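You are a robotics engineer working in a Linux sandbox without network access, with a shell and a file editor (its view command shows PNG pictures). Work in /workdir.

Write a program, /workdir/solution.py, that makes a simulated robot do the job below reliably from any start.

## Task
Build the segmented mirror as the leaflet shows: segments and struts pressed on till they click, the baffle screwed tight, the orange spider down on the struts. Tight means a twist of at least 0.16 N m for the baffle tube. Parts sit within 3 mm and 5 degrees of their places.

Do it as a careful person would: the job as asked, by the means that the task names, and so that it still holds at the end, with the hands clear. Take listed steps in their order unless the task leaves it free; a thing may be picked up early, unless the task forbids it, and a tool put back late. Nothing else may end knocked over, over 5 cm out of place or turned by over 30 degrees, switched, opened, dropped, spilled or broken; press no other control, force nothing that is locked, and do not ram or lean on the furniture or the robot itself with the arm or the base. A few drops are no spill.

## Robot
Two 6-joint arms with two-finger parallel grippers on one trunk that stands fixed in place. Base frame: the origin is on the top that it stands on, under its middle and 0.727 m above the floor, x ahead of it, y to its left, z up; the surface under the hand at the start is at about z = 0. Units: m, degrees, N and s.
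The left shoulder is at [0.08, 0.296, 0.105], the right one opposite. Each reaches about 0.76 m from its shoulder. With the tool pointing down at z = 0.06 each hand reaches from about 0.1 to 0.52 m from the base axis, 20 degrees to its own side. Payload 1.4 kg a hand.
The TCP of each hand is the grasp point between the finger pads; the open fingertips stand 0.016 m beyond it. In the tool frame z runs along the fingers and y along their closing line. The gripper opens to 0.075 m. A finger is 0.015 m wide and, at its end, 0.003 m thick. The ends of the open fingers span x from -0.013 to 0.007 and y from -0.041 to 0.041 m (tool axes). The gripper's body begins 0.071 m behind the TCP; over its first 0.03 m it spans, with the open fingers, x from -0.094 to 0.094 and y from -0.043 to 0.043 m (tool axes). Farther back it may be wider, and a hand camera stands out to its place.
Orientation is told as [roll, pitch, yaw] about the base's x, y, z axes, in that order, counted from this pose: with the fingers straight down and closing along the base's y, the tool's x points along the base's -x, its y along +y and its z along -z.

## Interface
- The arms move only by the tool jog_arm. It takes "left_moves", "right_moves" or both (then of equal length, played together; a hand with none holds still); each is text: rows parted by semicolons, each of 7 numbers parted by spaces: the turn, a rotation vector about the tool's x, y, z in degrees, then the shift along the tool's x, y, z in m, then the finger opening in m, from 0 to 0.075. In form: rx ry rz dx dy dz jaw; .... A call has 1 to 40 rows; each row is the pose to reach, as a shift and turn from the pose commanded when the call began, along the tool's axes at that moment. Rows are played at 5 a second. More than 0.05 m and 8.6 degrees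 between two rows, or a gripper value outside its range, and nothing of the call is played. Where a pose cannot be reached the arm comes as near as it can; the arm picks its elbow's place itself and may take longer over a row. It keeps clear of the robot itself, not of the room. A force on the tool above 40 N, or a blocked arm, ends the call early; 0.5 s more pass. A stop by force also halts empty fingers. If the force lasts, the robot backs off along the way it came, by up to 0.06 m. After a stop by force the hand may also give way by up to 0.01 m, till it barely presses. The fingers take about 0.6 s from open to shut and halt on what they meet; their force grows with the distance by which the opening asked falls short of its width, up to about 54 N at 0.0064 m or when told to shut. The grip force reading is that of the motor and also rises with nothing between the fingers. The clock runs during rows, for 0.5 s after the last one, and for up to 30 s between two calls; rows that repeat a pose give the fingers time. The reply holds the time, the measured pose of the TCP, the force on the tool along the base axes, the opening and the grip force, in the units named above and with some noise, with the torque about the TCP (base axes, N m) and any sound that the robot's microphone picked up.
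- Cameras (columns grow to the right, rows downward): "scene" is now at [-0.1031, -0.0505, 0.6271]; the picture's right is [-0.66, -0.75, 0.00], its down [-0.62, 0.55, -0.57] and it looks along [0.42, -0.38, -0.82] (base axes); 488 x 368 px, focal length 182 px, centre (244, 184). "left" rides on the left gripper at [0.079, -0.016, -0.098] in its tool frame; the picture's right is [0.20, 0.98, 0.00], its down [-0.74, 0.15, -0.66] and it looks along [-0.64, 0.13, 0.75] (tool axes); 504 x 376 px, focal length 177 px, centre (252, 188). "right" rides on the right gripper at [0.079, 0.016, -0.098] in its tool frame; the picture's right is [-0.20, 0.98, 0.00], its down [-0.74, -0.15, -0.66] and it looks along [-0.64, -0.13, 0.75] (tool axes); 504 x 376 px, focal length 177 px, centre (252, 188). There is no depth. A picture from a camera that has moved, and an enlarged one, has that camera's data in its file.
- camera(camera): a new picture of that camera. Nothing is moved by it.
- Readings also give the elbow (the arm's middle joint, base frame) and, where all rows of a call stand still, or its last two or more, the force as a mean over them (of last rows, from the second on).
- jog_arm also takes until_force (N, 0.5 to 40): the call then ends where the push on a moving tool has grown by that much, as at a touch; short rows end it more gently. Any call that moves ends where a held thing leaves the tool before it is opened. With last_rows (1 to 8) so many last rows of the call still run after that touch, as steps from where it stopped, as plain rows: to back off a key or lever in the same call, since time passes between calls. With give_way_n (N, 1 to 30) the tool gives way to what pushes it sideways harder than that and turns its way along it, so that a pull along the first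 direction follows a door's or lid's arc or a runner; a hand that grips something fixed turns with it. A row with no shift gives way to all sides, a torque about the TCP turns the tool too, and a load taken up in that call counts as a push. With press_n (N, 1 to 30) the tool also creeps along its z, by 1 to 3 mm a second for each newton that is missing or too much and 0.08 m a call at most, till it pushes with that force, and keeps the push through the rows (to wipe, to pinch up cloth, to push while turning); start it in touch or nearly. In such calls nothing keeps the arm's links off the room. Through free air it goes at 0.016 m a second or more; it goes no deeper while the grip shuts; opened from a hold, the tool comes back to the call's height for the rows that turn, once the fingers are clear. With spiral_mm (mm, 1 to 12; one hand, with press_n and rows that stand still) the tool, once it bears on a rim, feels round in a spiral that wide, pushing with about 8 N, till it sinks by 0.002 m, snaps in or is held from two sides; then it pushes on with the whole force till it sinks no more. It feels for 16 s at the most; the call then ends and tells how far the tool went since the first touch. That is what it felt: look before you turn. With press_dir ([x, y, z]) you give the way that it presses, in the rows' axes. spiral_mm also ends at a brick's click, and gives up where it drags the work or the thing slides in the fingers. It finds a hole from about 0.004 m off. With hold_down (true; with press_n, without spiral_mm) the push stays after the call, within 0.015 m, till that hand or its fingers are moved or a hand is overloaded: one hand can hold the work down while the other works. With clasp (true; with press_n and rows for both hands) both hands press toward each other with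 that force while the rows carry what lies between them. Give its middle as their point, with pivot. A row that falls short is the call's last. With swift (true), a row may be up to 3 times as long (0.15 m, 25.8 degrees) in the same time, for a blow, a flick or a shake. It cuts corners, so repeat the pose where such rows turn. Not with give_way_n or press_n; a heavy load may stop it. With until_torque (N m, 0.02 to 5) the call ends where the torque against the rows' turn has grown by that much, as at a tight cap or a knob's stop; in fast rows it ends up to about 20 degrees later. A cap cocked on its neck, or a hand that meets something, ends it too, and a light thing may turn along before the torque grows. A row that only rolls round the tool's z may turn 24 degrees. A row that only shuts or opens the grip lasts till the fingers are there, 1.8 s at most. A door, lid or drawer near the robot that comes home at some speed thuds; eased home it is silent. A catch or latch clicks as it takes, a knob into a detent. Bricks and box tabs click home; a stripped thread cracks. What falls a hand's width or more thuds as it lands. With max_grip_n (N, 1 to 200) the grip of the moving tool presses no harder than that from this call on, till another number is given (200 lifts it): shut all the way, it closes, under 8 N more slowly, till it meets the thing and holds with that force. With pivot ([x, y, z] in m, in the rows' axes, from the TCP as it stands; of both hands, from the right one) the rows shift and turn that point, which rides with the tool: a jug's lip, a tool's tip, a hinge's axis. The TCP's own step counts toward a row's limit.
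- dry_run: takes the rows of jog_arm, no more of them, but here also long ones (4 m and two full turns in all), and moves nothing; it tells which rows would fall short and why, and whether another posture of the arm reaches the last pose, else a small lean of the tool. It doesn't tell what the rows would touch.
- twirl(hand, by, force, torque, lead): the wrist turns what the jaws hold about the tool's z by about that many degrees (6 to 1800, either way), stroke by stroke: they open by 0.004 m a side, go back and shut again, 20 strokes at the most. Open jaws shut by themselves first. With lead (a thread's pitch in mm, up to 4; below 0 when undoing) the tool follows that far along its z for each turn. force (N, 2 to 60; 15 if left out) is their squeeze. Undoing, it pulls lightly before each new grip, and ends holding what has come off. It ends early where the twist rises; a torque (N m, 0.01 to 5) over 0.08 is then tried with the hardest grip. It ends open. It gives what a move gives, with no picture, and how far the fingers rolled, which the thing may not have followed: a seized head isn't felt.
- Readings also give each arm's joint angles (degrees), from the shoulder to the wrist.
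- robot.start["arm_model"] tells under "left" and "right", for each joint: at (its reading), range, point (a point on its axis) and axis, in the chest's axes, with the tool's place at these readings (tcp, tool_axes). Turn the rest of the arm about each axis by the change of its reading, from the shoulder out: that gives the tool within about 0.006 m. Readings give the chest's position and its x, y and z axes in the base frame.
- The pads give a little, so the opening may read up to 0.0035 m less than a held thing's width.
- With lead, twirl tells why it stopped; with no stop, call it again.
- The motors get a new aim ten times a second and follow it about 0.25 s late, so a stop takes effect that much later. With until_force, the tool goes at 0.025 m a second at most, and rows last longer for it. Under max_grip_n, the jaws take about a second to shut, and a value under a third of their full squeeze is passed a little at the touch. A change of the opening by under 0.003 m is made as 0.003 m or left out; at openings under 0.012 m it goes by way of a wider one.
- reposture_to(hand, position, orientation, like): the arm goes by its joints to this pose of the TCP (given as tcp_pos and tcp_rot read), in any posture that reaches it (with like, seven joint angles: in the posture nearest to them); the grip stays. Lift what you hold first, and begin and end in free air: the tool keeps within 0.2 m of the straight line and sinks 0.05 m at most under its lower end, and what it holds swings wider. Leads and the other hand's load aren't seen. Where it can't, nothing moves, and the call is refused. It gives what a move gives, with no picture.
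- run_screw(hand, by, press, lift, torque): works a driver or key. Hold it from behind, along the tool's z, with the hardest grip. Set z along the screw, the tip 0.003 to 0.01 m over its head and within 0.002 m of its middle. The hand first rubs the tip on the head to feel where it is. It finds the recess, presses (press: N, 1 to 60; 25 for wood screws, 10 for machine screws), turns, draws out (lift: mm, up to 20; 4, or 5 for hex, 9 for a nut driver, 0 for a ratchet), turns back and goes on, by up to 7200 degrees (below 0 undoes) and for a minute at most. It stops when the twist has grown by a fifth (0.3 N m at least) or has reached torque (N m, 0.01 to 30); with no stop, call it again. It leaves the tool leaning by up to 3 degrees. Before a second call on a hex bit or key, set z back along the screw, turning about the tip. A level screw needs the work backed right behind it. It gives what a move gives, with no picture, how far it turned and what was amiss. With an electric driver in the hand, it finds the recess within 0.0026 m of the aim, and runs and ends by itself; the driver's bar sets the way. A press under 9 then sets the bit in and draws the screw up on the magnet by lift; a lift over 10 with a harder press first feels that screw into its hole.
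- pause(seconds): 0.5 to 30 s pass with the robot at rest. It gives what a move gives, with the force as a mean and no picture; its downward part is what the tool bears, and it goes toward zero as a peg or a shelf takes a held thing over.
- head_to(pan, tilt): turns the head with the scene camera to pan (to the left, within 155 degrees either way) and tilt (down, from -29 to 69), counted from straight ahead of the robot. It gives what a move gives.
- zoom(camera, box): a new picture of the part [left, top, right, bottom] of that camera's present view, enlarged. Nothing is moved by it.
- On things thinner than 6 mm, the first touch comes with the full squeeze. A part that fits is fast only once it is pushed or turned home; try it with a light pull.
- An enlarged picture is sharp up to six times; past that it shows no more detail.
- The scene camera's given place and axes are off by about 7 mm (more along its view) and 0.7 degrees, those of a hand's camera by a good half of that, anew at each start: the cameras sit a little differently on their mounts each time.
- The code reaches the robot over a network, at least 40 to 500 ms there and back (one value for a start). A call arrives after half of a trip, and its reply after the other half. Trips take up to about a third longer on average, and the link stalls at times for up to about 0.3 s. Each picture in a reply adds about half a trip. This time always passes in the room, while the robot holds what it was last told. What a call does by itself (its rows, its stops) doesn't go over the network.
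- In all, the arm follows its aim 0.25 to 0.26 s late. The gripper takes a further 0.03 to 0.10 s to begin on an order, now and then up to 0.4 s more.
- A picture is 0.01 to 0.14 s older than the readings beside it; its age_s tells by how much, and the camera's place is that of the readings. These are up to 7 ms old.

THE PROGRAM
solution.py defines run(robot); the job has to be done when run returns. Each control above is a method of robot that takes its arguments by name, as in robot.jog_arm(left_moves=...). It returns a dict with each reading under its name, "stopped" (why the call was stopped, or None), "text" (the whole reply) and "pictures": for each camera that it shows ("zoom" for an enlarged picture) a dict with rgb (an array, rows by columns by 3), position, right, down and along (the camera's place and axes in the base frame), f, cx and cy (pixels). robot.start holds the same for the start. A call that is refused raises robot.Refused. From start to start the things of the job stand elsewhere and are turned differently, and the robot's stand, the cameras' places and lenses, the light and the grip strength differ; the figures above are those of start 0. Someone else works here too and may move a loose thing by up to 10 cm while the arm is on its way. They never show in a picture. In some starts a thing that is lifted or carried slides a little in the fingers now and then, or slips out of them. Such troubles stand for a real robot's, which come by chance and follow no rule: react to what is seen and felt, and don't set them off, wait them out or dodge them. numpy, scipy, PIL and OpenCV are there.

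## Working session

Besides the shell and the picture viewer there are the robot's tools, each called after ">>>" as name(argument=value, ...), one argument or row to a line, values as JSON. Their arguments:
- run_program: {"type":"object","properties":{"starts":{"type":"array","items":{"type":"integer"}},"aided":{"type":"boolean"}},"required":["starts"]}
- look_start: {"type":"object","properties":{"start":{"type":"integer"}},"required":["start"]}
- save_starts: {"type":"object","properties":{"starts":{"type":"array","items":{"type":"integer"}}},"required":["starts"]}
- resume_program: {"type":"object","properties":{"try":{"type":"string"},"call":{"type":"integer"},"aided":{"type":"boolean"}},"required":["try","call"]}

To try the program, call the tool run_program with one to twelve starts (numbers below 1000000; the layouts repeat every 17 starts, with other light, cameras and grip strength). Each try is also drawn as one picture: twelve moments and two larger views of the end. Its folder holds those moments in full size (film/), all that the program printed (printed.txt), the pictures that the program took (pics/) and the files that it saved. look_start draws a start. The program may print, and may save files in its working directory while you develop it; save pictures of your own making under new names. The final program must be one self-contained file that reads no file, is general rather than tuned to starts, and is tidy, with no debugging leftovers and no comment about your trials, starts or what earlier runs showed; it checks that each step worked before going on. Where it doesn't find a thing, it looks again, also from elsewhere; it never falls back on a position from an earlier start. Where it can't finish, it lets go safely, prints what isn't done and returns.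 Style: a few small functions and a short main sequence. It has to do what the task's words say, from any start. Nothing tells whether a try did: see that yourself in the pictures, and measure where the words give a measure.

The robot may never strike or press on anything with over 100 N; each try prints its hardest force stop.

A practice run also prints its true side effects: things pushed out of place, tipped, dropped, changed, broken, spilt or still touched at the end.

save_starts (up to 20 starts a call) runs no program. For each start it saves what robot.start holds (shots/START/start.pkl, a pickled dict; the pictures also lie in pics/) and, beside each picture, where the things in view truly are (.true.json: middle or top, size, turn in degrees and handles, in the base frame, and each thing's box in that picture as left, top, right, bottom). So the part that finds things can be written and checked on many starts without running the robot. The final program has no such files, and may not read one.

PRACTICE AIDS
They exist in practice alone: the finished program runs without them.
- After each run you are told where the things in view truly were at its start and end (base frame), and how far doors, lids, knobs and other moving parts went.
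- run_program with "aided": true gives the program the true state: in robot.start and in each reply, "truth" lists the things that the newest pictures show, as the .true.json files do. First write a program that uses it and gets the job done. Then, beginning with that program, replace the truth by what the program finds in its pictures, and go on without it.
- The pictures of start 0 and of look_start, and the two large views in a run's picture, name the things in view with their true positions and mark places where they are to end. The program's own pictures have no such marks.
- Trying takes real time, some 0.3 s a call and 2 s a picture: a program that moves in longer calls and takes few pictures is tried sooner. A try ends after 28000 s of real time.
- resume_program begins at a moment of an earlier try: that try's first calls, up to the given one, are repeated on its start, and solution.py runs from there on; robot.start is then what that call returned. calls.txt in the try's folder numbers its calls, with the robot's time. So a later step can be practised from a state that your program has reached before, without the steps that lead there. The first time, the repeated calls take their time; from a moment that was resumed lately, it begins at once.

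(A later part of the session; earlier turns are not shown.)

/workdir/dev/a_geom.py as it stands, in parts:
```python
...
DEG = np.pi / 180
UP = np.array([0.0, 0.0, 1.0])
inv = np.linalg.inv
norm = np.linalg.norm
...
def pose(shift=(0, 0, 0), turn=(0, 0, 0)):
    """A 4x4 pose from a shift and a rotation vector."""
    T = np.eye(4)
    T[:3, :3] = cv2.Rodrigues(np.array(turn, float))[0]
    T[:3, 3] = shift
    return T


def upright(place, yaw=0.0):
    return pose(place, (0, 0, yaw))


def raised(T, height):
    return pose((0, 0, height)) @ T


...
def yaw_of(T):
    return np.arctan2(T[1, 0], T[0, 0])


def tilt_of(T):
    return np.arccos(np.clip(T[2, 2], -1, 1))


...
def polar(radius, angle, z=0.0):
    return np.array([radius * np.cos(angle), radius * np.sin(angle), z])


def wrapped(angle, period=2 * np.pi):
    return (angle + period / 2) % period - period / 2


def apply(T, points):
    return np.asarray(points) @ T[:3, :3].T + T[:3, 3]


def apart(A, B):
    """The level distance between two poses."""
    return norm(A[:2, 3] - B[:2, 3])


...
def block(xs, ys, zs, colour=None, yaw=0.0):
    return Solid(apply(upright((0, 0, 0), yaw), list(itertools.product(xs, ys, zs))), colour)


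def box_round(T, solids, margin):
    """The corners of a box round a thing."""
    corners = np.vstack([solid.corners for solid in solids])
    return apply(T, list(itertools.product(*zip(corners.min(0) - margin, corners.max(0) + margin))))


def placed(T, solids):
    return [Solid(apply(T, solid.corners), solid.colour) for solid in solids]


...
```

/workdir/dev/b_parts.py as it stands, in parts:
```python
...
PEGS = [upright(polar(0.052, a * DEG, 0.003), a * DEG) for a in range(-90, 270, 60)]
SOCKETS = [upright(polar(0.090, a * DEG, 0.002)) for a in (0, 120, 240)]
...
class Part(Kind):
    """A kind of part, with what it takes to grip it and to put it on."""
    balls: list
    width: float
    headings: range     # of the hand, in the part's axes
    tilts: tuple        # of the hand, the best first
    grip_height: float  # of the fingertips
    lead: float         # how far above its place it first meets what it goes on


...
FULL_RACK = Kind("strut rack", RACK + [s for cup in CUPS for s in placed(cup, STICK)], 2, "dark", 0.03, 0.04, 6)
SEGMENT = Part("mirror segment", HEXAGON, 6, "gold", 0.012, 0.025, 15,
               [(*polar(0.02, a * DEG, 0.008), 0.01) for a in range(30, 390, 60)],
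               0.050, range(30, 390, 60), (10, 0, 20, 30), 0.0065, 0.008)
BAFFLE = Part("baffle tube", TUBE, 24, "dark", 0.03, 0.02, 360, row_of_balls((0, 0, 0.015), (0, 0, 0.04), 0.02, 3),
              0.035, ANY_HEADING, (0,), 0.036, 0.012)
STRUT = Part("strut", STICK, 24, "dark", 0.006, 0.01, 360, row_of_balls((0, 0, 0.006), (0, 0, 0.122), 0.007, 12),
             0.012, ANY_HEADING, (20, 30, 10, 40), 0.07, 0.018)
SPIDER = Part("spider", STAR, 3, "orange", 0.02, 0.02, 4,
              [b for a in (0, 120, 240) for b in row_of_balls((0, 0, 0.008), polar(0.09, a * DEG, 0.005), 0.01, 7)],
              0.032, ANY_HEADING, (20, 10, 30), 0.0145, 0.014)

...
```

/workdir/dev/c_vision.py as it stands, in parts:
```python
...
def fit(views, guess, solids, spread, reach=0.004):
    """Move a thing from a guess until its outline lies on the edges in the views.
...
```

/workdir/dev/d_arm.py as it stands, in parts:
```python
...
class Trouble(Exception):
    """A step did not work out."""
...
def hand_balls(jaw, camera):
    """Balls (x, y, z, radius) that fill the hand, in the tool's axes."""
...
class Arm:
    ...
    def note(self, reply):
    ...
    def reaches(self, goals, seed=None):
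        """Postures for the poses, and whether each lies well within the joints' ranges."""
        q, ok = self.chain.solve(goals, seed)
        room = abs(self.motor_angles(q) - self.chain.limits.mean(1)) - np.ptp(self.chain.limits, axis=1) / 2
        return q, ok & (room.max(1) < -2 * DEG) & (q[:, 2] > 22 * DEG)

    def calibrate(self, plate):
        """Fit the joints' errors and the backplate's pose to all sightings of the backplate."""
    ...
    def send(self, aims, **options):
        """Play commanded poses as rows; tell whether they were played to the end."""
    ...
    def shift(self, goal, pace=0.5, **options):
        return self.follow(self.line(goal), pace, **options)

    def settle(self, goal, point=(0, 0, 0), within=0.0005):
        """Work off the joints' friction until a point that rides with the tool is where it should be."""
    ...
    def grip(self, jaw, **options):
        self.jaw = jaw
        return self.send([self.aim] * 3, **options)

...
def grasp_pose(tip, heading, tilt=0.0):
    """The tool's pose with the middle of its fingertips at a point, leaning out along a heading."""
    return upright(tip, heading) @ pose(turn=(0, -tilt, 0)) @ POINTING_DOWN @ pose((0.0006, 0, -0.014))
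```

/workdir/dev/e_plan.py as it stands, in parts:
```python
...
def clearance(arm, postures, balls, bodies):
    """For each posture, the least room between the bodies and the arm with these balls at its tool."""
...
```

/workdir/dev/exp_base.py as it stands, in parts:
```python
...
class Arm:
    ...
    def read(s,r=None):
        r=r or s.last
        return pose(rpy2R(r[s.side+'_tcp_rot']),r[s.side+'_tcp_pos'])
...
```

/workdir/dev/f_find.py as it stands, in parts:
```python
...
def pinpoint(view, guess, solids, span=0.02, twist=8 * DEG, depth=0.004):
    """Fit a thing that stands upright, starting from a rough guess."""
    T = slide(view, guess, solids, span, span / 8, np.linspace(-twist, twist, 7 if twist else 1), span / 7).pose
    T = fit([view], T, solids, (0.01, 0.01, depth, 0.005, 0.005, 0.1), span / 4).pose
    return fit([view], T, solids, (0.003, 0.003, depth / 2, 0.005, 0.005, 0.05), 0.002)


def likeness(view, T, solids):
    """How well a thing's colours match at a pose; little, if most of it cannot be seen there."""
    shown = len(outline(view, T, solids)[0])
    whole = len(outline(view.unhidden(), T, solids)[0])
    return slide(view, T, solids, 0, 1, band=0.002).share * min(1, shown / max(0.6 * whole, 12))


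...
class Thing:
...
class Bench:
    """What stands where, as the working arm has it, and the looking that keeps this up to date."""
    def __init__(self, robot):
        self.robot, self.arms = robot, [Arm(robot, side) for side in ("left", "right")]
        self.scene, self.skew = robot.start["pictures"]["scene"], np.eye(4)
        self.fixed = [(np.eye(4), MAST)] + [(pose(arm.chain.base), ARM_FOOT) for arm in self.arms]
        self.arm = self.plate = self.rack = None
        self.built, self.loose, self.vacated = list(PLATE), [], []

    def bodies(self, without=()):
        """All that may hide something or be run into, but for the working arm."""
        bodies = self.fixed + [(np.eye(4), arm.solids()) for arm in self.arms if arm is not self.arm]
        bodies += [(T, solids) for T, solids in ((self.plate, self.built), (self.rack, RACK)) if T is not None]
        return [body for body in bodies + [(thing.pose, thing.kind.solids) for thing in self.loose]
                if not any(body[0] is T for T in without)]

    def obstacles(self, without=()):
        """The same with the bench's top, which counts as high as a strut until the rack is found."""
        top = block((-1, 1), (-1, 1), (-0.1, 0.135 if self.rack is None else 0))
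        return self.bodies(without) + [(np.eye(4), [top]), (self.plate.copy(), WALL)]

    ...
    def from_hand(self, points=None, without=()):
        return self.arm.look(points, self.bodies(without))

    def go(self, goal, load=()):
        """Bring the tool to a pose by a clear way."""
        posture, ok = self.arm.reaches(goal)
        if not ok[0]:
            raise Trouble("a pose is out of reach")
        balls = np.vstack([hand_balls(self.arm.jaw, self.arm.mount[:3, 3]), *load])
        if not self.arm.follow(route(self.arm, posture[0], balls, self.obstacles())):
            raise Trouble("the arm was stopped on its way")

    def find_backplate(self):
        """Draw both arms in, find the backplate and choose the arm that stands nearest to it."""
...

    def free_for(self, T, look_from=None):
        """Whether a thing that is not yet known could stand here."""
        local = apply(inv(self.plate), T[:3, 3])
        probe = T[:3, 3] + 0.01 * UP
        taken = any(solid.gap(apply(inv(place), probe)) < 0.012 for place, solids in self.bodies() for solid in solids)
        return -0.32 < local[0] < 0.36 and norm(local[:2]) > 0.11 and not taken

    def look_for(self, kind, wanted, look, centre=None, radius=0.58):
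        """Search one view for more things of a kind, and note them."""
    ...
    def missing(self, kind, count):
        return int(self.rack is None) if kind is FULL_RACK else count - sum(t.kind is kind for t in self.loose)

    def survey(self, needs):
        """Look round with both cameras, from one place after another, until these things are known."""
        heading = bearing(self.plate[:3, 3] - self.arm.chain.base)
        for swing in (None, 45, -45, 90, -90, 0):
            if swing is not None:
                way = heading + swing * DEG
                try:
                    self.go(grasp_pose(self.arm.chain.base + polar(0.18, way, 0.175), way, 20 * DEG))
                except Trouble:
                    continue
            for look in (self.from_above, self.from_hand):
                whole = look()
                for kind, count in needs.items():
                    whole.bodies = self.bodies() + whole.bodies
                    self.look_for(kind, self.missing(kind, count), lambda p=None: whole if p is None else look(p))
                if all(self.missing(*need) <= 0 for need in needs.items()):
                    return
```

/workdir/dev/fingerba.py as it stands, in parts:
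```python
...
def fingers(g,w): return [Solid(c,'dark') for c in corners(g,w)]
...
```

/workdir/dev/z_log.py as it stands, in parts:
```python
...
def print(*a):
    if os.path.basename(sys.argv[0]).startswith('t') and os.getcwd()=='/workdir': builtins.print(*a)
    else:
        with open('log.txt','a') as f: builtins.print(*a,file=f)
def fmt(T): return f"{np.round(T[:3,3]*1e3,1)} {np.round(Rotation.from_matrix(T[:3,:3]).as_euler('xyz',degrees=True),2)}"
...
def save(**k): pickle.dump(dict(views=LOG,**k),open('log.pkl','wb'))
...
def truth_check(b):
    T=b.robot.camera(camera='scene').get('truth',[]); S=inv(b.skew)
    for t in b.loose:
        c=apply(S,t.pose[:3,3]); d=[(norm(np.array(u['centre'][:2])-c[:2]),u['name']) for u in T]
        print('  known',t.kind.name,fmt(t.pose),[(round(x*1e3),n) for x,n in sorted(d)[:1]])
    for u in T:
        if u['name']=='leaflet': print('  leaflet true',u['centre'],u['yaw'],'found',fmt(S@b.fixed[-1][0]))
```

```bash
cd /workdir; cat > dev/build.py <<'E'
import sys, re, os
out=[]; drop=('#dev',) if os.environ.get('FINAL') is None else ('#dev','#dbg')
for f in sys.argv[1:]:
    out.append(''.join(l for l in open(f) if not l.rstrip().endswith(drop)).strip('\n'))
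open('/workdir/solution.py','w').write('\n\n\n'.join(out)+'\n')
E
sed -i -E 's/^( +print\(.*\))  #dev$/\1  #dbg/' dev/d_arm.py dev/f_find.py; grep -n "#dbg" dev/*.py | cut -c1-80
cat > dev/mk.sh <<'E'
cd /workdir && python3 dev/build.py dev/a_geom.py dev/b_parts.py dev/c_vision.py dev/d_arm.py dev/e_plan.py dev/f_find.py dev/g_job.py dev/z_log.py ${1:-tmp/e.py} && python3 -c "import solution"
E
cat > dev/g_job.py <<'E'
from f_find import *  #dev


# ---------------------------------------------------------------- choosing a grip

def grips(part, tilt):
    """The tool's poses in a part's axes, one for each heading."""
    tip = UP * (part.grip_height + 0.006 * np.sin(tilt * DEG))
    return np.array([grasp_pose(tip, heading * DEG, tilt * DEG) for heading in part.headings])


def backed(tool, distance):
    return tool @ pose(-UP * distance)


def merit(bench, part, tools, without=()):
    """How well each tool pose suits for taking or leaving a part; minus infinity where it does not."""
    arm = bench.arm
    stages = [backed(tools, share * part.standoff) for share in (0, 0.2, 0.5, 1)] + [raised(tools, part.lead + 0.025)]
    q, ok = arm.reaches(stages)
    q, ok = q.reshape(len(stages), -1, 6), ok.reshape(len(stages), -1).all(0)
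    ok &= np.ptp(q, axis=0).max(1) < 60 * DEG
    room = np.full(len(tools), -np.inf)
    if ok.any():
        balls = hand_balls(part.width + 0.014, arm.mount[:3, 3])
        room[ok] = clearance(arm, q[:, ok].reshape(-1, 6), balls, bench.obstacles(without, -0.006)).reshape(len(stages), -1).min(0)
    return np.where(room > -0.001, 100 * np.minimum(room, 0.008) - 0.2 * q[0, :, 5] ** 2, -np.inf)


def choose(bench, part, place):
    """The loose part and the grip that suit best for a place, or else for bringing the part nearer."""
    things = [thing for thing in bench.loose if thing.kind is part]
    headings = np.radians(part.headings)
    alike = abs(wrapped(headings[:, None] - headings, 2 * np.pi / part.turns)) < DEG
    options = []
    for rank, tilt in enumerate(part.tilts + (37, 45)):
        if rank >= len(part.tilts) and options and max(option[0] for option in options) > -50:
            break
        holds = grips(part, tilt)
        there = merit(bench, part, place @ holds) if rank < len(part.tilts) else np.full(len(holds), -np.inf)
        there = np.maximum(np.where(alike, there, -np.inf).max(1), -100)
        for thing in things:
            here = merit(bench, part, thing.pose @ holds, [thing.pose])
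            options += [(score - 0.15 * rank, thing, hold) for score, hold in zip(here + there, holds) if score > -np.inf]
    if not options:
        raise Trouble(f"no {part.name} can be gripped")
    best = max(options, key=lambda option: option[0])  #dbg
    print("  choose", part.name, fmt(best[1].pose), "tilt", round(180 - tilt_of(best[2]) / DEG), "score", round(best[0], 2))  #dbg
    return max(options, key=lambda option: option[0])[1:]


def best_turn(bench, places):
    """Of these places, each in the turns that look alike, the best for the part as it sits in the fingers."""
    part = bench.held.kind
    options = np.array([T @ upright((0, 0, 0), 2 * np.pi * k / part.turns) for T in places for k in range(part.turns)])
    scores = merit(bench, part, options @ inv(bench.held.pose))
    return options[scores.argmax()] if scores.max() > -np.inf else None


# ---------------------------------------------------------------- taking a part

def locate(bench, thing):
    """Put a loose thing's pose right from a close look; look round for it if it is gone."""
    kind, known = thing.kind, thing.pose
    view = bench.from_hand(box_round(known, kind.solids, 0.025), [known])
    seen = pinpoint(view, known, kind.solids, 0.02, 8 * DEG * (kind.turns < 24), 0.004)
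    print("    locate", fmt(inv(known) @ seen.pose), round(seen.share, 2), seen.count, round(likeness(view, seen.pose, kind.solids), 2))  #dbg
    if seen.share + likeness(view, seen.pose, kind.solids) < 1.1:
        bench.loose.remove(thing)
        bench.look_for(kind, 1, bench.from_hand, known[:2, 3], 0.15)
        raise Trouble(f"the {kind.name} was not where it had been")
    thing.pose = upright(seen.pose[:3, 3], yaw_of(seen.pose))


def check_grip(bench):
    """Make sure that the part is still between the fingers."""
    if abs(bench.arm.width - bench.held.kind.width + 0.001) > 0.004:
        part, bench.held = bench.held.kind, None
        raise Trouble(f"the {part.name} is not in the fingers")


def measure_held(bench):
    """Fit the part's pose in the fingers."""
    arm, held = bench.arm, bench.held
    check_grip(bench)
    view = bench.from_hand(box_round(arm.tool @ held.pose, held.kind.solids, 0.012))
    seen = fit([view], arm.tool @ held.pose, held.kind.solids, (0.004, 0.004, 0.003, 0.05, 0.05, 0.05), 0.006)
    seen = fit([view], seen.pose, held.kind.solids, (0.002, 0.002, 0.002, 0.03, 0.03, 0.03), 0.002)
    print("    held", fmt(inv(arm.tool @ held.pose) @ seen.pose), round(seen.share, 2), seen.count)  #dbg
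    held.pose = inv(arm.tool) @ seen.pose


def pick(bench, part, place):
    """Take a part of this kind and lift it."""
    arm = bench.arm
    if bench.missing(part, 1) > 0:
        bench.survey({part: 1})
    thing, hold = choose(bench, part, place)
    arm.jaw = part.width + 0.014
    bench.go(backed(thing.pose @ hold, part.standoff))
    for distance in (part.standoff / 2, 0):
        locate(bench, thing)
        if not arm.shift(backed(thing.pose @ hold, distance)):
            raise Trouble(f"the hand was stopped on its way to the {part.name}")
        arm.settle(backed(thing.pose @ hold, distance), within=0.001)
    arm.grip(0)
    bench.loose.remove(thing)
    bench.vacated.append(thing.pose)
    bench.held = Thing(part, inv(arm.tool) @ thing.pose)
    arm.shift(raised(arm.tool, part.lead + 0.025))
    measure_held(bench)


# ---------------------------------------------------------------- putting a part on

def carry(bench, goal):
    """Bring the held part to a pose by a clear way."""
    balls = np.array(bench.held.kind.balls)
    balls[:, :3] = apply(bench.held.pose, balls[:, :3])
    bench.go(goal @ inv(bench.held.pose), [balls])


def sight_place(bench, seat):
    """A seat's pose and the held part's, from the same pictures."""
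    arm, held = bench.arm, bench.held
    check_grip(bench)
    place = bench.plate @ seat
    near = np.vstack([box_round(T, held.kind.solids, 0.015) for T in (place, arm.tool @ held.pose)])
    views = [bench.from_hand(points, [bench.plate]) for points in (None, near)]
    for view in views:
        view.bodies.append((bench.plate, bench.built))
    part = fit(views[1:], arm.tool @ held.pose, held.kind.solids, (0.001, 0.001, 0.001, 0.02, 0.02, 0.02), 0.003)
    for view in views:
        view.bodies[-1] = (part.pose, held.kind.solids)
    plate = fit(views, bench.plate, bench.built, (0.003, 0.003, 0.001, 0.005, 0.005, 0.01), 0.004)
    print("    sight: part", fmt(inv(arm.tool @ held.pose) @ part.pose), round(part.share, 2), part.count, "plate", fmt(inv(bench.plate) @ plate.pose), round(plate.share, 2), plate.count)  #dbg
    held.pose = inv(arm.tool) @ part.pose
    print("      rel", fmt(inv(plate.pose @ seat) @ part.pose))  #dbg
    return plate.pose @ seat


def lower(bench, place, depth=0.0, give=0.005):
    """Take the held part straight down to a depth below its place, or till it is held up; tell its height."""
    arm = bench.arm
    offset = lambda: (arm.tool @ bench.held.pose)[:3, 3] - place[:3, 3]
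    slack = arm.read[2, 3] - arm.aim[2, 3]
    while offset()[2] > -depth and arm.read[2, 3] - arm.aim[2, 3] - slack < give:
        step = np.r_[-0.6 * offset()[:2], -0.002]
        if not arm.send([pose(step) @ arm.aim]):
            break
        print("      lower", np.round(offset() * 1e3, 1), "lag", round((arm.read[2, 3] - arm.aim[2, 3] - slack) * 1e3, 1), arm.force)  #dbg
    return offset()[2]


def press(bench, place):
    """Push the held part home; tell whether it clicked."""
    arm = bench.arm
    arm.heard.clear()
    for _ in range(8):
        if arm.heard or not arm.send([raised(arm.aim, -0.002)]) or arm.force[2] > 30:
            break
        print("      press", np.round(((arm.tool @ bench.held.pose)[:3, 3] - place[:3, 3]) * 1e3, 1), arm.force, arm.heard)  #dbg
    return bool(arm.heard)


def let_go(bench):
    """Ease the push, open the fingers and draw the hand back."""
    arm, part = bench.arm, bench.held.kind
    arm.send([arm.read] * 2)
    arm.grip(part.width + 0.01)
    bench.held = None
    arm.shift(backed(arm.tool, part.standoff))


def put_down(bench):
    """Stand the held part on a free spot where the arm can grip it as it likes."""
    arm, part = bench.arm, bench.held.kind
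    spots = [upright(arm.chain.base + polar(r, a)) for r in (0.3, 0.36, 0.42) for a in np.radians(range(-150, 150, 8))]
    spots = [T for T in spots if bench.free_for(T, 0.05 + max(s.radius + norm(s.middle[:2]) for s in part.solids))
             and min(apart(T, known) for known in bench.vacated) < 0.2]
    spots.sort(key=lambda T: apart(T, arm.tool))
    place = best_turn(bench, [T @ upright((0, 0, 0), a * DEG) for T in spots[:8] for a in range(0, 360 // part.turns, 20)])
    if place is None:
        raise Trouble(f"there is no spot to put the {part.name} down")
    carry(bench, raised(place, part.lead + 0.025))
    arm.shift(raised(place, 0.008) @ inv(bench.held.pose))
    lower(bench, place, 0.01, 0.004)
    bench.loose.append(Thing(part, arm.tool @ bench.held.pose))
    let_go(bench)


def put_on(bench, seat):
    """Set the held part on its seat, given in the backplate's axes."""
    arm, held = bench.arm, bench.held
    part = held.kind
    carry(bench, raised(bench.plate @ seat, part.lead + 0.025))
    for attempt in range(3):
        for height in (part.lead + 0.012, part.lead + 0.003):
            place = sight_place(bench, seat)
            goal = raised(place, height) @ inv(held.pose)
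            arm.shift(goal)
            arm.settle(goal, held.pose[:3, 3])
        place = sight_place(bench, seat)
        height = lower(bench, place, 0.003)
        if height < part.lead - 0.003:
            if part is BAFFLE:
                return screw(bench)
            if press(bench, place) or part is SPIDER:
                return let_go(bench)
        arm.send([arm.read] * 2)
        arm.shift(raised(arm.tool, part.lead + 0.02 - height))
    raise Trouble(f"the {part.name} does not go on")


def screw(bench):
    arm = bench.arm
    arm.send([arm.read] * 2)
    for _ in range(3):
        reply = arm.note(arm.robot.twirl(hand=arm.side, by=1800, force=20, torque=0.25, lead=2))
        arm.aim = arm.read
        if reply["stopped"]:
            break
    arm.jaw, bench.held = BAFFLE.width + 0.012, None
    arm.shift(backed(arm.tool, BAFFLE.standoff))


def mount(bench, part, seat):
    """Fetch a part and put it on, trying again after each mishap."""
    for _ in range(6):
        try:
            if not bench.held:
                pick(bench, part, bench.plate @ seat)
            place = best_turn(bench, [bench.plate @ seat])
            if place is None:
                put_down(bench)
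                continue
            turned = inv(bench.plate) @ place
            put_on(bench, turned)
            bench.built += placed(turned, part.solids)
            return
        except Trouble as trouble:
            print(f"{trouble}; trying again")
    raise Trouble(f"the {part.name} could not be put on")


STEPS = ([(SEGMENT, peg) for peg in PEGS] + [(BAFFLE, pose(UP * 0.002))] + [(STRUT, socket) for socket in SOCKETS]
         + [(SPIDER, pose(UP * 0.116))])
E
python3 - <<'E'
import re
p='/workdir/dev/b_parts.py'; s=open(p).read()
s=s.replace('''    lead: float         # how far above its place it first meets what it goes on
''','''    standoff: float     # how far back from there the hand is well clear of it
    lead: float         # how far above its place it first meets what it goes on
''')
s=s.replace("(10, 0, 20, 30), 0.0065, 0.008)","(10, 0, 20, 30), 0.0055, 0.065, 0.008)")
s=s.replace("(0,), 0.036, 0.012)","(0,), 0.036, 0.06, 0.012)")
s=s.replace("(20, 30, 10, 40), 0.07, 0.018)","(20, 30, 10, 40), 0.07, 0.085, 0.018)")
s=s.replace("(20, 10, 30), 0.0145, 0.014)","(20, 10, 30), 0.013, 0.05, 0.014)")
open(p,'w').write(s)
p='/workdir/dev/f_find.py'; s=open(p).read()
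s=s.replace("self.arm = self.plate = self.rack = None","self.arm = self.plate = self.rack = self.held = None")
s=s.replace('''    def obstacles(self, without=()):
        """The same with the bench's top, which counts as high as a strut until the rack is found."""
        top = block((-1, 1), (-1, 1), (-0.1, 0.135 if self.rack is None else 0))''','''    def obstacles(self, without=(), level=0.0):
        """The same with the bench's top, which counts as high as a strut until the rack is found."""
        top = block((-1, 1), (-1, 1), (-0.1, 0.135 if self.rack is None else level))''')
s=s.replace('''    def go(self, goal, load=()):
        """Bring the tool to a pose by a clear way."""
        posture, ok = self.arm.reaches(goal)
        if not ok[0]:
            raise Trouble("a pose is out of reach")
        balls = np.vstack([hand_balls(self.arm.jaw, self.arm.mount[:3, 3]), *load])
''','''    def go(self, goal, load=(), room=-0.002):
        """Bring the tool to a pose by a clear way."""
        posture, ok = self.arm.reaches(goal)
        balls = np.vstack([hand_balls(self.arm.jaw, self.arm.mount[:3, 3]), *load])
        if not ok[0] or clearance(self.arm, posture, balls, self.obstacles())[0] < room:
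            raise Trouble("a pose is out of reach")
''')
s=s.replace("way, 20 * DEG))\n                except","way, 20 * DEG), room=0.02)\n                except")
s=s.replace("def free_for(self, T, look_from=None):","def free_for(self, T, room=0.012):").replace("probe)) < 0.012 for","probe)) < room for")
open(p,'w').write(s)
E
cat >> dev/z_log.py <<'E'

import types, io
class _P(pickle.Pickler):
    def persistent_id(self,o):
        if o is ROBOT[0]: return ('robot',)
        if isinstance(o,Kind): return ('kind',[k for k,v in globals().items() if v is o][0])
        if isinstance(o,type) and globals().get(o.__name__) is o and o.__module__==__name__: return ('kind',o.__name__)
    def reducer_override(self,o):
        if type(o).__module__==__name__ and not isinstance(o,(type,Kind)): return (object.__new__,(type(o),),o.__dict__)
        return NotImplemented
class _U(pickle.Unpickler):
    def persistent_load(self,p): return ROBOT[0] if p[0]=='robot' else globals()[p[1]]
ROBOT=[None]; CALLS=[0]
class Counting:
    def __init__(self,r): self._r=r; self.start=r.start; self.Refused=r.Refused
    def __getattr__(self,n):
        f=getattr(self._r,n)
        def g(**k):
            CALLS[0]+=1; return f(**k)
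        return g
def checkpoint(b,name):
    with open(f'cp_{name}.pkl','wb') as f: _P(f).dump((CALLS[0],b))
    print('== checkpoint',name,'call',CALLS[0],'clock',b.arm.reply['clock'])
def resume(robot,run,name):
    ROBOT[0]=robot; CALLS[0],b=_U(open(f'/workdir/runs/{run}/cp_{name}.pkl','rb')).load(); return b
E
cat > tmp/e.py <<'E'
RESUME=None
LAST=11
def run(robot):
    global VERB; VERB=False
    robot=ROBOT[0]=Counting(robot); b=None
    try:
        if RESUME: b=resume(robot,*RESUME); first=RESUME[1]
        else:
            b=Bench(robot); first=0
            b.find_backplate(); b.calibrate(); print('errors',np.round(b.arm.error[:12]/DEG,2),np.round(b.arm.error[12:]*1e3,1))
            b.survey({FULL_RACK:1,SEGMENT:6,BAFFLE:1,SPIDER:1}); truth_check(b)
        for k in range(first,LAST):
            checkpoint(b,k); mount(b,*STEPS[k])
        checkpoint(b,LAST)
    except Trouble as t: print('FAILED',t)
    finally:
        save(error=b.arm and b.arm.error,mount=b.arm and b.arm.mount,plate=b.plate)
E
sed -i 's/^LAST=.*/LAST=7/' tmp/e.py; sh dev/mk.sh
```

```text
dev/build.py:2:out=[]; drop=('#dev',) if os.environ.get('FINAL') is None else ('
dev/d_arm.py:174:        print("    fingers", fmt(seen.pose), rough.share, seen.
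dev/f_find.py:34:            print("   ", kind.name, round(match.share, 2), fmt(
dev/f_find.py:48:    print("    leaflet", fmt(inv(turned) @ match.pose), match.s
dev/f_find.py:143:        print("    plate", fmt(seen.pose), round(rough.share, 
```

>>> run_program(
  starts=[1],
  aided=true,
)

```text
start 1: the program ran to its end; ended at 545 s after 415 calls; force stops 0; side effects: none; picture: runs/013_start1/film.png
truly, at the start (base frame, m): secondary mirror spider middle [0.429, -0.556, 0.014], turned 114.0 degrees; mirror segment middle [0.282, -0.052, 0.008], turned -124.0 degrees; mirror segment middle [0.219, 0.014, 0.008], turned -151.0 degrees; mirror segment middle [0.2, -0.321, 0.008], turned 29.0 degrees; mirror segment middle [0.149, -0.048, 0.008], turned 2.0 degrees; mirror segment middle [-0.042, -0.1, 0.008], turned -137.0 degrees; mirror segment middle [0.139, -0.179, 0.008], turned -74.0 degrees; baffle tube middle [0.279, -0.395, 0.028], turned 179.0 degrees; carbon strut middle [0.442, -0.329, 0.069], turned -45.0 degrees; carbon strut middle [0.477, -0.364, 0.069], turned -45.0 degrees; carbon strut middle [0.513, -0.4, 0.069], turned -45.0 degrees; leaflet middle [0.542, -0.062, 0.133], turned -53.0 degrees
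truly, at the end (base frame, m): secondary mirror spider middle [0.429, -0.556, 0.014], turned 114.0 degrees; mirror segment middle [0.353, -0.134, 0.04], turned 135.0 degrees; mirror segment middle [0.326, -0.234, 0.04], turned 135.0 degrees; mirror segment middle [0.303, -0.147, 0.04], turned 135.0 degrees; mirror segment middle [0.376, -0.221, 0.04], turned -45.0 degrees; mirror segment middle [0.289, -0.197, 0.04], turned 135.0 degrees; mirror segment middle [0.39, -0.17, 0.04], turned -45.0 degrees; baffle tube middle [0.339, -0.184, 0.06], turned 120.0 degrees; carbon strut middle [0.442, -0.329, 0.069], turned -45.0 degrees; carbon strut middle [0.477, -0.364, 0.069], turned -45.0 degrees; carbon strut middle [0.513, -0.4, 0.069], turned -45.0 degrees; leaflet middle [0.542, -0.062, 0.133], turned -53.0 degrees
```

```bash
cd /workdir; grep -n "checkpoint" runs/013_start1/log.txt; awk '/checkpoint 0/,/checkpoint 2/' runs/013_start1/log.txt | cut -c1-170
```

```text
48:== checkpoint 0 call 53 clock 93.3
75:== checkpoint 1 call 100 clock 167.2
98:== checkpoint 2 call 149 clock 222.2
120:== checkpoint 3 call 186 clock 265.6
141:== checkpoint 4 call 226 clock 312.5
202:== checkpoint 5 call 332 clock 421.9
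224:== checkpoint 6 call 371 clock 465.5
247:== checkpoint 7 call 415 clock 545.2
== checkpoint 0 call 53 clock 93.3
  choose mirror segment [228.3  13.2   4.2] [ 0.02 -0.05 29.28] tilt 10 score 1.27
    locate [ 3.5  1.5 -0.3] [-0.04  0.    0.16] 0.88 96 0.99
    locate [ 0.5 -1.1  0.4] [ 0.01  0.02 -0.16] 0.9 101 0.99
   . 123.5 tool [229.9  13.4  55.6] [ 0.11 -9.9  59.33] F [-0.3 -1.2  0.3] w 0.0 41.5 ['stopped in row 6 (right hand): the held thing left the tool; the commanded pose is
the mirror segment is not in the fingers; trying again
  choose mirror segment [162.1 -47.5   3.3] [-0.02 -0.02  2.06] tilt 10 score 1.24
    locate [-2.4  1.4  0.5] [0.08 0.05 0.11] 0.92 102 0.9
    locate [ 0.1  0.1 -0. ] [0.07 0.08 0.09] 0.75 84 0.93
    held [-0.6 -0.4  0.4] [0.76 1.38 0.64] 0.73 108
    sight: part [ 0.1  0.3 -0.3] [ 0.29 -0.38 -0.06] 0.78 94 plate [-0.9 -0.5 -0.5] [ 0.05  0.14 -0.16] 0.94 443
      rel [ 1.   1.3 33.7] [ 0.54 -0.81 -0.13]
    sight: part [ 0.2  0.2 -0.3] [ 0.   -0.6  -0.37] 0.84 105 plate [-0.4  0.6 -0.7] [0.02 0.15 0.09] 0.91 397
      rel [ 1.7 -0.1 19.6] [ 0.01 -0.83 -0.74]
    sight: part [-0.  -0.1  0.1] [-0.05  0.18 -0.02] 0.92 120 plate [-0.3  0.6 -0. ] [-0.02  0.11  0.08] 0.93 376
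      rel [-0.6 -0.4 10.3] [-0.13  0.17  0.37]
      lower [-1.1 -0.1  9.1] lag 1.1 [3.1 1.  0.4]
      lower [0.2 0.3 7.9] lag 1.8 [ 0.1 -0.3  1.6]
      lower [0.  0.  5.8] lag 1.7 [0.4 0.6 0.9]
      lower [-0.7  0.1  3.3] lag 1.3 [ 1.1 -0.7  1.4]
      lower [-0.3 -0.5  2. ] lag 2.0 [-0.4 -0.8  1.7]
      lower [-0.8  0.1  0.9] lag 2.9 [2.1 0.8 4.7]
      lower [-0.8  0.1  0.4] lag 4.4 [-2.2  0.4  8.2]
      lower [-0.7 -0.1 -0.1] lag 5.9 [-3.7 -1.2 10.4]
      press [-0.9 -0.3 -0.5] [ 2.2 -0.2 16.8] []
   . 162.4 tool [ 385.6 -223.2   51. ] [-0.45 -8.37 45.62] F [-0.7  0.7 20.9] w 0.0495 60.1 ['heard: snap']
      press [-0.9 -0.9 -1.6] [-0.7  0.7 20.9] ['snap']
== checkpoint 1 call 100 clock 167.2
  choose mirror segment [ 149.2 -179.8    3.5] [-0.   -0.03 46.56] tilt 10 score 1.24
    locate [ 2.9  0.2 -1.8] [-0.03  0.05 -0.17] 0.89 86 0.8
    locate [ 0.  -0.3 -0.4] [-0.    0.04 -0.26] 0.79 78 0.91
    held [-0.8  0.1  0.4] [-0.3  -0.13 -0.37] 0.84 111
    sight: part [ 0.1  0.  -0.2] [ 0.19 -0.26  0.04] 0.83 93 plate [-0.1 -0.6  0.3] [ 0.07  0.03 -0.19] 0.92 486
      rel [ 0.2  2.7 34.2] [-0.04  0.1  -0.36]
    sight: part [ 0.  0. -0.] [-0.02 -0.09  0.03] 0.9 101 plate [-0.4 -0.1  0.4] [ 0.02  0.01 -0.12] 0.91 476
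      rel [-0.4 -0.6 19.8] [-0.16 -0.12 -0.08]
    sight: part [-0. -0.  0.] [0.14 0.15 0.06] 0.89 87 plate [0.  0.3 0.2] [-0.1  -0.03 -0.03] 0.9 443
      rel [-0.2 -0.7 11.4] [ 0.13  0.03 -0.01]
      lower [-0.6 -0.5  9.6] lag 0.3 [0.5 0.1 1.1]
      lower [-0.1 -0.7  7.7] lag 0.4 [-2.2 -0.7  1.4]
      lower [ 0.1 -0.1  5.9] lag 0.5 [ 0.5 -0.2  0.5]
      lower [-0.4  0.1  4.8] lag 1.5 [-0.2 -1.2  1.6]
      lower [-0.3  0.1  2.1] lag 0.8 [-1.5 -0.3  1.3]
      lower [-0.5  0.3  0.7] lag 1.4 [-0.8 -0.5  3.1]
      lower [-0.5 -0.   0.4] lag 3.1 [3.  1.  7.3]
      lower [-0.3 -0.6 -0.1] lag 4.6 [ 3.8  0.7 13. ]
      lower [-0.3 -0.5 -0.4] lag 6.3 [-3.9 -1.4 12.8]
      press [-0.9 -0.  -0.7] [ 1.7  0.2 18.2] []
   . 217.3 tool [ 399.2 -172.6   49.9] [-0.17 -9.42 45.3 ] F [-0.4 -0.8 20.3] w 0.0495 60.0 ['heard: snap']
      press [-0.8 -0.5 -1.9] [-0.4 -0.8 20.3] ['snap']
== checkpoint 2 call 149 clock 222.2
```

```bash
cd /workdir; awk '/checkpoint 6/,/checkpoint 7/' runs/013_start1/log.txt | cut -c1-420; echo; awk '/checkpoint 2/,/checkpoint 6/' runs/013_start1/log.txt | grep -v "lower\|press" | cut -c1-170
```

```text
== checkpoint 6 call 371 clock 465.5
  choose baffle tube [ 291.8 -396.1    0.2] [ 0.01 -0.02 -0.16] tilt 0 score 1.6
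    locate [-3.1 -0.6 -0.5] [-0.36  0.27 -0.85] 1.0 94 0.98
    locate [ 0.2 -0.1 -0.4] [-0.38  0.21 -0.23] 1.0 95 0.98
    held [ 1.5 -0.6 -0.2] [0.09 1.87 0.07] 0.89 102
    sight: part [-0.  -0.1 -0. ] [-0.05  0.06 -0.01] 0.73 72 plate [-0.1  0.4 -0.1] [ 0.16 -0.01  0.16] 0.78 485
      rel [ 0.   0.  38.5] [-0.12 -0.12 -0.03]
    sight: part [0. 0. 0.] [0.02 0.01 0.06] 0.7 71 plate [-0.5 -0.6  0. ] [ 0.19 -0.02  0.01] 0.79 507
      rel [ 0.4  0.4 24.2] [-0.1  -0.06  0.11]
    sight: part [-0.   0.1  0. ] [ 0.01 -0.01 -0.03] 0.67 70 plate [-0.7 -0.3  0. ] [ 0.18  0.01 -0.05] 0.8 530
      rel [ 0.6 -0.2 14.5] [-0.04  0.02  0.07]
      lower [ 0.1 -1.1 12.7] lag 0.1 [2.2 0.7 1.4]
      lower [-0.  -0.2 10.7] lag 0.1 [3.3 0.8 1.7]
      lower [0.8 0.  9.4] lag 0.8 [-0.2 -0.3  1.7]
      lower [ 0.1 -0.2  7.3] lag 0.7 [1.  0.6 0.6]
      lower [-0.5 -0.5  6. ] lag 1.4 [0.8 1.4 1.1]
      lower [-0.1 -0.4  2.7] lag 0.1 [1.9 0.9 1.8]
      lower [0.3 0.5 1.7] lag 1.1 [0.  1.  1.2]
      lower [1.6 0.9 0.1] lag 1.4 [3.5 2.3 7. ]
      lower [ 1.7  0.9 -0.3] lag 2.9 [ 6.7  3.5 12.7]
      lower [ 1.8  0.8 -0.4] lag 4.7 [ 4.9  3.1 15.3]
      lower [ 2.1  0.6 -1. ] lag 6.0 [ 5.2  2.8 20.7]
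   . 542.7 tool [ 350.8 -186.9   81.6] [   1.71    1.73 -103.61] F [1.7 1.3 1.1] w 0.0327 16.0 ['fingers rolled: 93.0', 'strokes: 5', 'stopped: the arm has no room for the strokes']
== checkpoint 7 call 415 clock 545.2

== checkpoint 2 call 149 clock 222.2
  choose mirror segment [291.7 -52.5   2.4] [ 0.01  0.02 -3.78] tilt 10 score 1.13
    locate [1.3 1.7 0.3] [ 0.06  0.07 -0.03] 0.89 98 0.89
    locate [-0.3  0.3 -0.4] [ 0.06  0.05 -0.12] 0.81 91 0.9
    held [-0.8  0.2 -0. ] [0.55 0.17 0.56] 0.81 118
    sight: part [ 0.   0.1 -0.2] [ 0.18  0.05 -0.15] 0.9 94 plate [ 0.4 -1.   0.5] [-0.08 -0.05 -0.23] 0.94 566
      rel [-1.2 -1.8 32.8] [0.09 0.21 0.43]
    sight: part [-0.  -0.1  0. ] [-0.11  0.1   0.  ] 0.74 73 plate [ 0.4 -0.9  0.1] [-0.12 -0.01 -0.17] 0.94 576
      rel [ 0.5  0.4 20.2] [-0.27  0.14 -0.05]
    sight: part [ 0.  -0.1  0.1] [-0.2   0.05  0.01] 0.96 98 plate [0.6 0.  0.3] [-0.13 -0.13 -0.08] 0.94 546
      rel [ 0.5  1.1 10.3] [-0.29  0.11 -0.05]
   . 260.7 tool [ 361.  -132.8   51.8] [ -0.32  -9.2  -14.91] F [ 1.3  1.7 18.5] w 0.0495 60.6 ['heard: snap']
== checkpoint 3 call 186 clock 265.6
  choose mirror segment [ 211.4 -321.4    2.4] [-0.02 -0.01 29.29] tilt 10 score 1.17
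    locate [-1.7 -1.  -2.1] [-0.05  0.07  0.  ] 0.9 99 0.99
    locate [-0.   0.3 -0.2] [-0.05  0.12  0.04] 0.95 106 0.99
    held [0.7 1.4 0.2] [-0.3   0.78  0.05] 0.93 140
    sight: part [ 0.   0.  -0.1] [-0.09 -0.25  0.22] 0.78 82 plate [1.3 1.4 0.3] [ 0.18 -0.08  0.18] 0.94 603
      rel [-0.4  2.5 32.4] [ 0.4  -0.13 -0.55]
    sight: part [0. 0. 0.] [0.04 0.21 0.07] 0.67 68 plate [1.  1.2 0.4] [ 0.15 -0.08  0.08] 0.93 595
      rel [ 0.  -0.6 19.9] [-0.02  0.18  0.07]
    sight: part [ 0. -0. -0.] [ 0.02 -0.19 -0.22] 0.88 92 plate [0.8 0.7 0.7] [ 0.13 -0.18 -0.01] 0.92 549
      rel [ 0.7  0.7 10.4] [ 0.35 -0.05 -0.08]
   . 307.6 tool [ 312.5 -148.6   51.6] [ 0.47 -9.1  45.13] F [-1.9 -0.9 18.6] w 0.0495 60.1 ['heard: snap']
== checkpoint 4 call 226 clock 312.5
  choose mirror segment [ -29.1 -104.3  -10. ] [-0.01 -0.04 43.68] tilt 20 score 0.29
    locate [ 3.1  6.8 17.5] [ 0.24 -0.08 -0.01] 0.83 89 0.99
    locate [0.4 0.2 0.3] [ 0.2  -0.    0.13] 0.83 91 0.99
    held [-0.7  0.2 -0.5] [ 1.39 -0.17 -0.5 ] 0.8 121
    sight: part [-0.1  0.1 -0.1] [0.05 0.06 0.28] 0.87 58 plate [ 0.1  0.1 -0. ] [ 0.03 -0.02 -0.16] 0.89 550
      rel [ 0.  -2.2 33.7] [-0.54 -0.08  0.07]
    sight: part [-0.   0.1  0. ] [ 0.27  0.15 -0.23] 0.82 62 plate [-0.2  0.5 -0.1] [ 0.02 -0.03 -0.27] 0.89 507
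      rel [ 0.6  0.5 20.4] [ 0.57  0.02 -0.29]
    sight: part [0.  0.2 0.1] [ 0.7  -0.04  0.13] 0.87 85 plate [0.5 0.6 0. ] [-0.1  -0.07 -0.21] 0.88 462
      rel [ 0.2  0.4 10.7] [ 0.48  0.16 -0.  ]
   . 355.8 tool [ 296.5 -201.6   52.1] [  0.45 -17.21  45.47] F [-5.3 -2.8 16.5] w 0.0495 59.7 ['heard: snap']
   . 363.1 tool [ 296.6 -202.4   79.7] [  0.35 -17.21  45.37] F [-1.4  0.3 -2.9] w 0.0495 59.9 ['heard: pop']
    sight: part [-0.1 -0.   0.1] [0.23 0.02 0.06] 0.77 56 plate [-0.2  0.8  0.3] [ 0.01 -0.01 -0.13] 0.9 533
      rel [-0.2 -0.4 27.3] [ 0.11  0.22 -0.11]
    sight: part [ 0.1  0.1 -0.1] [ 0.24 -0.03 -0.01] 0.75 58 plate [0.1 0.4 0.2] [-0.04 -0.   -0.18] 0.89 514
      rel [-0.   0.3 20.3] [ 0.28 -0.03  0.06]
    sight: part [0.1 0.1 0.1] [ 0.46 -0.21 -0.07] 0.81 79 plate [-0.1  0.7  0. ] [-0.07 -0.03 -0.23] 0.9 472
      rel [ 0.3  0.7 11.7] [ 0.47 -0.12  0.04]
   . 385.2 tool [ 295.9 -201.7   51.2] [  0.26 -16.72  45.66] F [-1.8 -1.6 22.2] w 0.0495 59.8 ['heard: snap']
   . 391.6 tool [ 297.2 -200.6   81.5] [  0.07 -16.62  45.65] F [-1.1 -1.1 -3.1] w 0.0495 59.7 ['heard: pop']
    sight: part [-0.1  0.  -0.1] [-0.1   0.28  0.25] 0.8 55 plate [0.4 1.1 0. ] [ 0.03 -0.02 -0.07] 0.92 559
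      rel [-0.6  1.2 28.9] [ 0.1  -0.07  0.22]
    sight: part [-0.   0.1 -0. ] [ 0.26  0.16 -0.08] 0.83 65 plate [0.3 0.6 0.2] [-0.   -0.05 -0.2 ] 0.9 517
      rel [-0.5  0.8 19.6] [ 0.25  0.21 -0.1 ]
    sight: part [0.  0.  0.2] [0.41 0.07 0.15] 0.89 88 plate [0.6 1.2 0. ] [-0.09 -0.02 -0.08] 0.89 465
      rel [ 0.2  0.5 10.9] [0.29 0.09 0.19]
   . 417.0 tool [ 296.2 -201.5   51.8] [ -0.11 -15.83  45.53] F [-0.1 -1.4 19.5] w 0.0495 60.1 ['heard: snap']
== checkpoint 5 call 332 clock 421.9
    mirror segment 0.97 [226.8  13.5   4.5] [ 0.01 -0.05 27.21] 0.77 70 0.98
  choose mirror segment [226.8  13.5   4.5] [ 0.01 -0.05 27.21] tilt 10 score 1.28
    locate [ 3.9  1.5 -0.5] [-0.06 -0.02 -0.13] 0.94 102 0.98
    locate [ 0.5 -0.9  0.1] [-0.   -0.01 -0.21] 0.93 104 0.98
    held [-0.8  0.4  0.2] [ 0.66 -0.06  0.34] 0.8 120
    sight: part [ 0.1 -0.  -0. ] [-0.07 -0.38 -0.14] 0.83 89 plate [-0.9 -0.5 -0.8] [-0.15  0.19 -0.19] 0.81 468
      rel [-0.8  1.9 34.9] [0.31 0.02 0.21]
    sight: part [ 0.1  0.  -0.1] [ 0.01 -0.39 -0.29] 0.8 87 plate [-0.7  0.  -0.7] [ 0.03  0.12 -0.08] 0.81 467
      rel [ 0.6 -0.  19.4] [ 0.09 -0.43 -0.53]
    sight: part [-0.   0.  -0.1] [ 0.05 -0.11  0.29] 0.9 77 plate [-0.4  0.4 -0.8] [ 0.1   0.15 -0.  ] 0.82 434
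      rel [ 0.8 -0.2 10.7] [ 0.01 -0.28 -0.01]
   . 460.8 tool [ 334.5 -234.4   50.5] [ -0.44  -8.19 -14.8 ] F [-2.2  0.2 18.1] w 0.0495 60.2 ['heard: snap']
== checkpoint 6 call 371 clock 465.5
```

```bash
cd /workdir; tail -12 runs/013_start1/calls.txt; ls runs/013_start1/film; sed -n 1,48p runs/013_start1/log.txt | cut -c1-150
```

```text
404 502.6 s jog_arm
405 503.5 s jog_arm
406 504.4 s jog_arm
407 505.3 s jog_arm
408 506.2 s jog_arm
409 507.1 s jog_arm
410 508.0 s jog_arm
411 508.9 s jog_arm
412 509.7 s jog_arm
413 510.8 s jog_arm
414 542.7 s twirl
415 545.2 s jog_arm
00_0s.png
01_20s.png
02_56s.png
03_88s.png
04_109s.png
05_131s.png
06_185s.png
07_231s.png
08_287s.png
09_355s.png
10_470s.png
11_545s.png
    backplate 0.96 [ 340.8 -182.4   16.8] [ 0.42 -0.08 45.46] 0.96 324 1.0
    fingers [ 4.3 -0.8 -5.4] [ 0.  0. -0.] 0.8457699383023994 0.8061224489795918
    plate [ 338.8 -189.5   30. ] [ 1.07  2.22 44.94] 0.93 0.96 280
    plate [ 350.5 -183.4   29.5] [ 0.38 -0.09 45.21] 0.96 0.94 274
    plate [ 349.6 -185.6   28. ] [-0.22  0.33 44.14] 0.99 0.96 285
    plate [ 350.2 -183.2   28. ] [ 0.19 -0.14 44.77] 0.98 0.96 249
    plate [ 351.3 -184.3   29. ] [ 0.01 -0.04 45.54] 1.0 0.97 232
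    leaflet [235.9 -56.7 -29. ] [  0.   0. -98.] 0.44057462523854185 111.90595481058963 [30, 32, 34, 39, 41, 49]
errors [-0.   -0.07 -0.04 -2.68  0.15 -0.34 -0.    0.01  0.    0.16  0.    0.  ] [ 0.7  0.5 -0.1 -2.1  5.9 -1.2]
    strut rack 0.4 [ 285.7 -401.7   -2.1] [  0.02   0.01 134.6 ] 0.13 9 0.09
    strut rack 0.34 [ 237.7 -223.    -0.1] [ -0.03   0.01 130.63] 0.14 27 0.14
    strut rack 0.33 [428.6 -79.9   1. ] [  0.04   0.03 134.71] 0.21 46 0.15
    mirror segment 0.98 [ -29.1 -104.3  -10. ] [-0.01 -0.04 43.68] 0.57 58 0.99
    mirror segment 0.97 [ 149.2 -179.8    3.5] [-0.   -0.03 46.56] 0.9 77 0.99
    mirror segment 0.97 [228.3  13.2   4.2] [ 0.02 -0.05 29.28] 0.78 70 0.97
    mirror segment 0.97 [ 211.4 -321.4    2.4] [-0.02 -0.01 29.29] 0.98 49 0.99
    mirror segment 0.88 [291.7 -52.5   2.4] [ 0.01  0.02 -3.78] 0.94 77 0.95
    mirror segment 0.73 [165.1 -49.1  -7.6] [0.03 0.   2.  ] 0.38 34 0.64
    baffle tube 1.0 [ 291.8 -396.1    0.2] [ 0.01 -0.02 -0.16] 1.0 39 0.91
    strut rack 0.55 [ 489.2 -363.2    1.7] [  0.14  -0.16 135.55] 0.82 180 0.63
    mirror segment 0.37 [ 663.3 -526.1   -1.7] [-0.03  0.05 13.17] 0.28 22 0.22
    mirror segment 0.36 [ 664.1 -524.9   -1.6] [ 0.02 -0.02 16.88] 0.27 21 0.22
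    mirror segment 0.35 [ 785.7 -400.4   -0.7] [ 0.01 -0.01 47.47] 0.14 10 0.26
    spider 0.32 [ 653.8 -510.6   -0.9] [  0.02   0.02 105.52] 0.29 38 0.27
    spider 0.29 [ 772.9 -382.7    1.1] [ -0.     0.   105.51] 0.29 29 0.25
    spider 0.28 [ 773.9 -386.5   -0.5] [ -0.01  -0.   105.48] 0.27 28 0.25
    mirror segment 0.7 [164.2 -48.9  -5.4] [0.03 0.01 1.79] 0.41 37 0.64
    mirror segment 0.24 [ 822.8 -367.8    0.9] [ 0.01 -0.02 19.07] 0.22 9 0.13
    mirror segment 0.22 [ 865.2 -320.9   -0.8] [ 0.01 -0.01 17.49] 0.15 8 0.1
    mirror segment 0.97 [162.1 -47.5   3.3] [-0.02 -0.02  2.06] 0.82 74 0.97
    spider 0.32 [ 505.2 -183.6    0.5] [  0.   -0.  119.9] 0.26 22 0.16
    spider 0.3 [470.5 160.3   1.1] [ -0.     0.   116.46] 0.05 4 0.09
    spider 0.28 [-93.2  19.1   0.5] [-0.   -0.   20.75] 0.09 13 0.08
    spider 0.26 [ 452.  -450.    -0.9] [-0.    0.   50.59] 0.06 8 0.14
    spider 0.2 [ 668.7 -599.8    0.3] [ 0.01  0.   61.05] 0.11 15 0.14
    spider 0.9 [ 460.9 -547.7   -0.7] [ 0.18  0.08 85.34] 0.74 137 0.98
  known mirror segment [ -29.1 -104.3  -10. ] [-0.01 -0.04 43.68] [(4, 'mirror segment')]
  known mirror segment [ 149.2 -179.8    3.5] [-0.   -0.03 46.56] [(1, 'mirror segment')]
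  known mirror segment [228.3  13.2   4.2] [ 0.02 -0.05 29.28] [(2, 'mirror segment')]
  known mirror segment [ 211.4 -321.4    2.4] [-0.02 -0.01 29.29] [(2, 'mirror segment')]
  known mirror segment [291.7 -52.5   2.4] [ 0.01  0.02 -3.78] [(1, 'mirror segment')]
  known baffle tube [ 291.8 -396.1    0.2] [ 0.01 -0.02 -0.16] [(2, 'baffle tube')]
  known strut [ 524.9 -398.3    6.5] [  0.14  -0.16 135.55] [(4, 'carbon strut')]
  known strut [ 489.2 -363.2    6.7] [  0.14  -0.16 135.55] [(3, 'carbon strut')]
  known strut [ 453.5 -328.2    6.8] [  0.14  -0.16 135.55] [(3, 'carbon strut')]
  known mirror segment [162.1 -47.5   3.3] [-0.02 -0.02  2.06] [(3, 'mirror segment')]
  known spider [ 460.9 -547.7   -0.7] [ 0.18  0.08 85.34] [(24, 'secondary mirror spider')]
== checkpoint 0 call 53 clock 93.3
```

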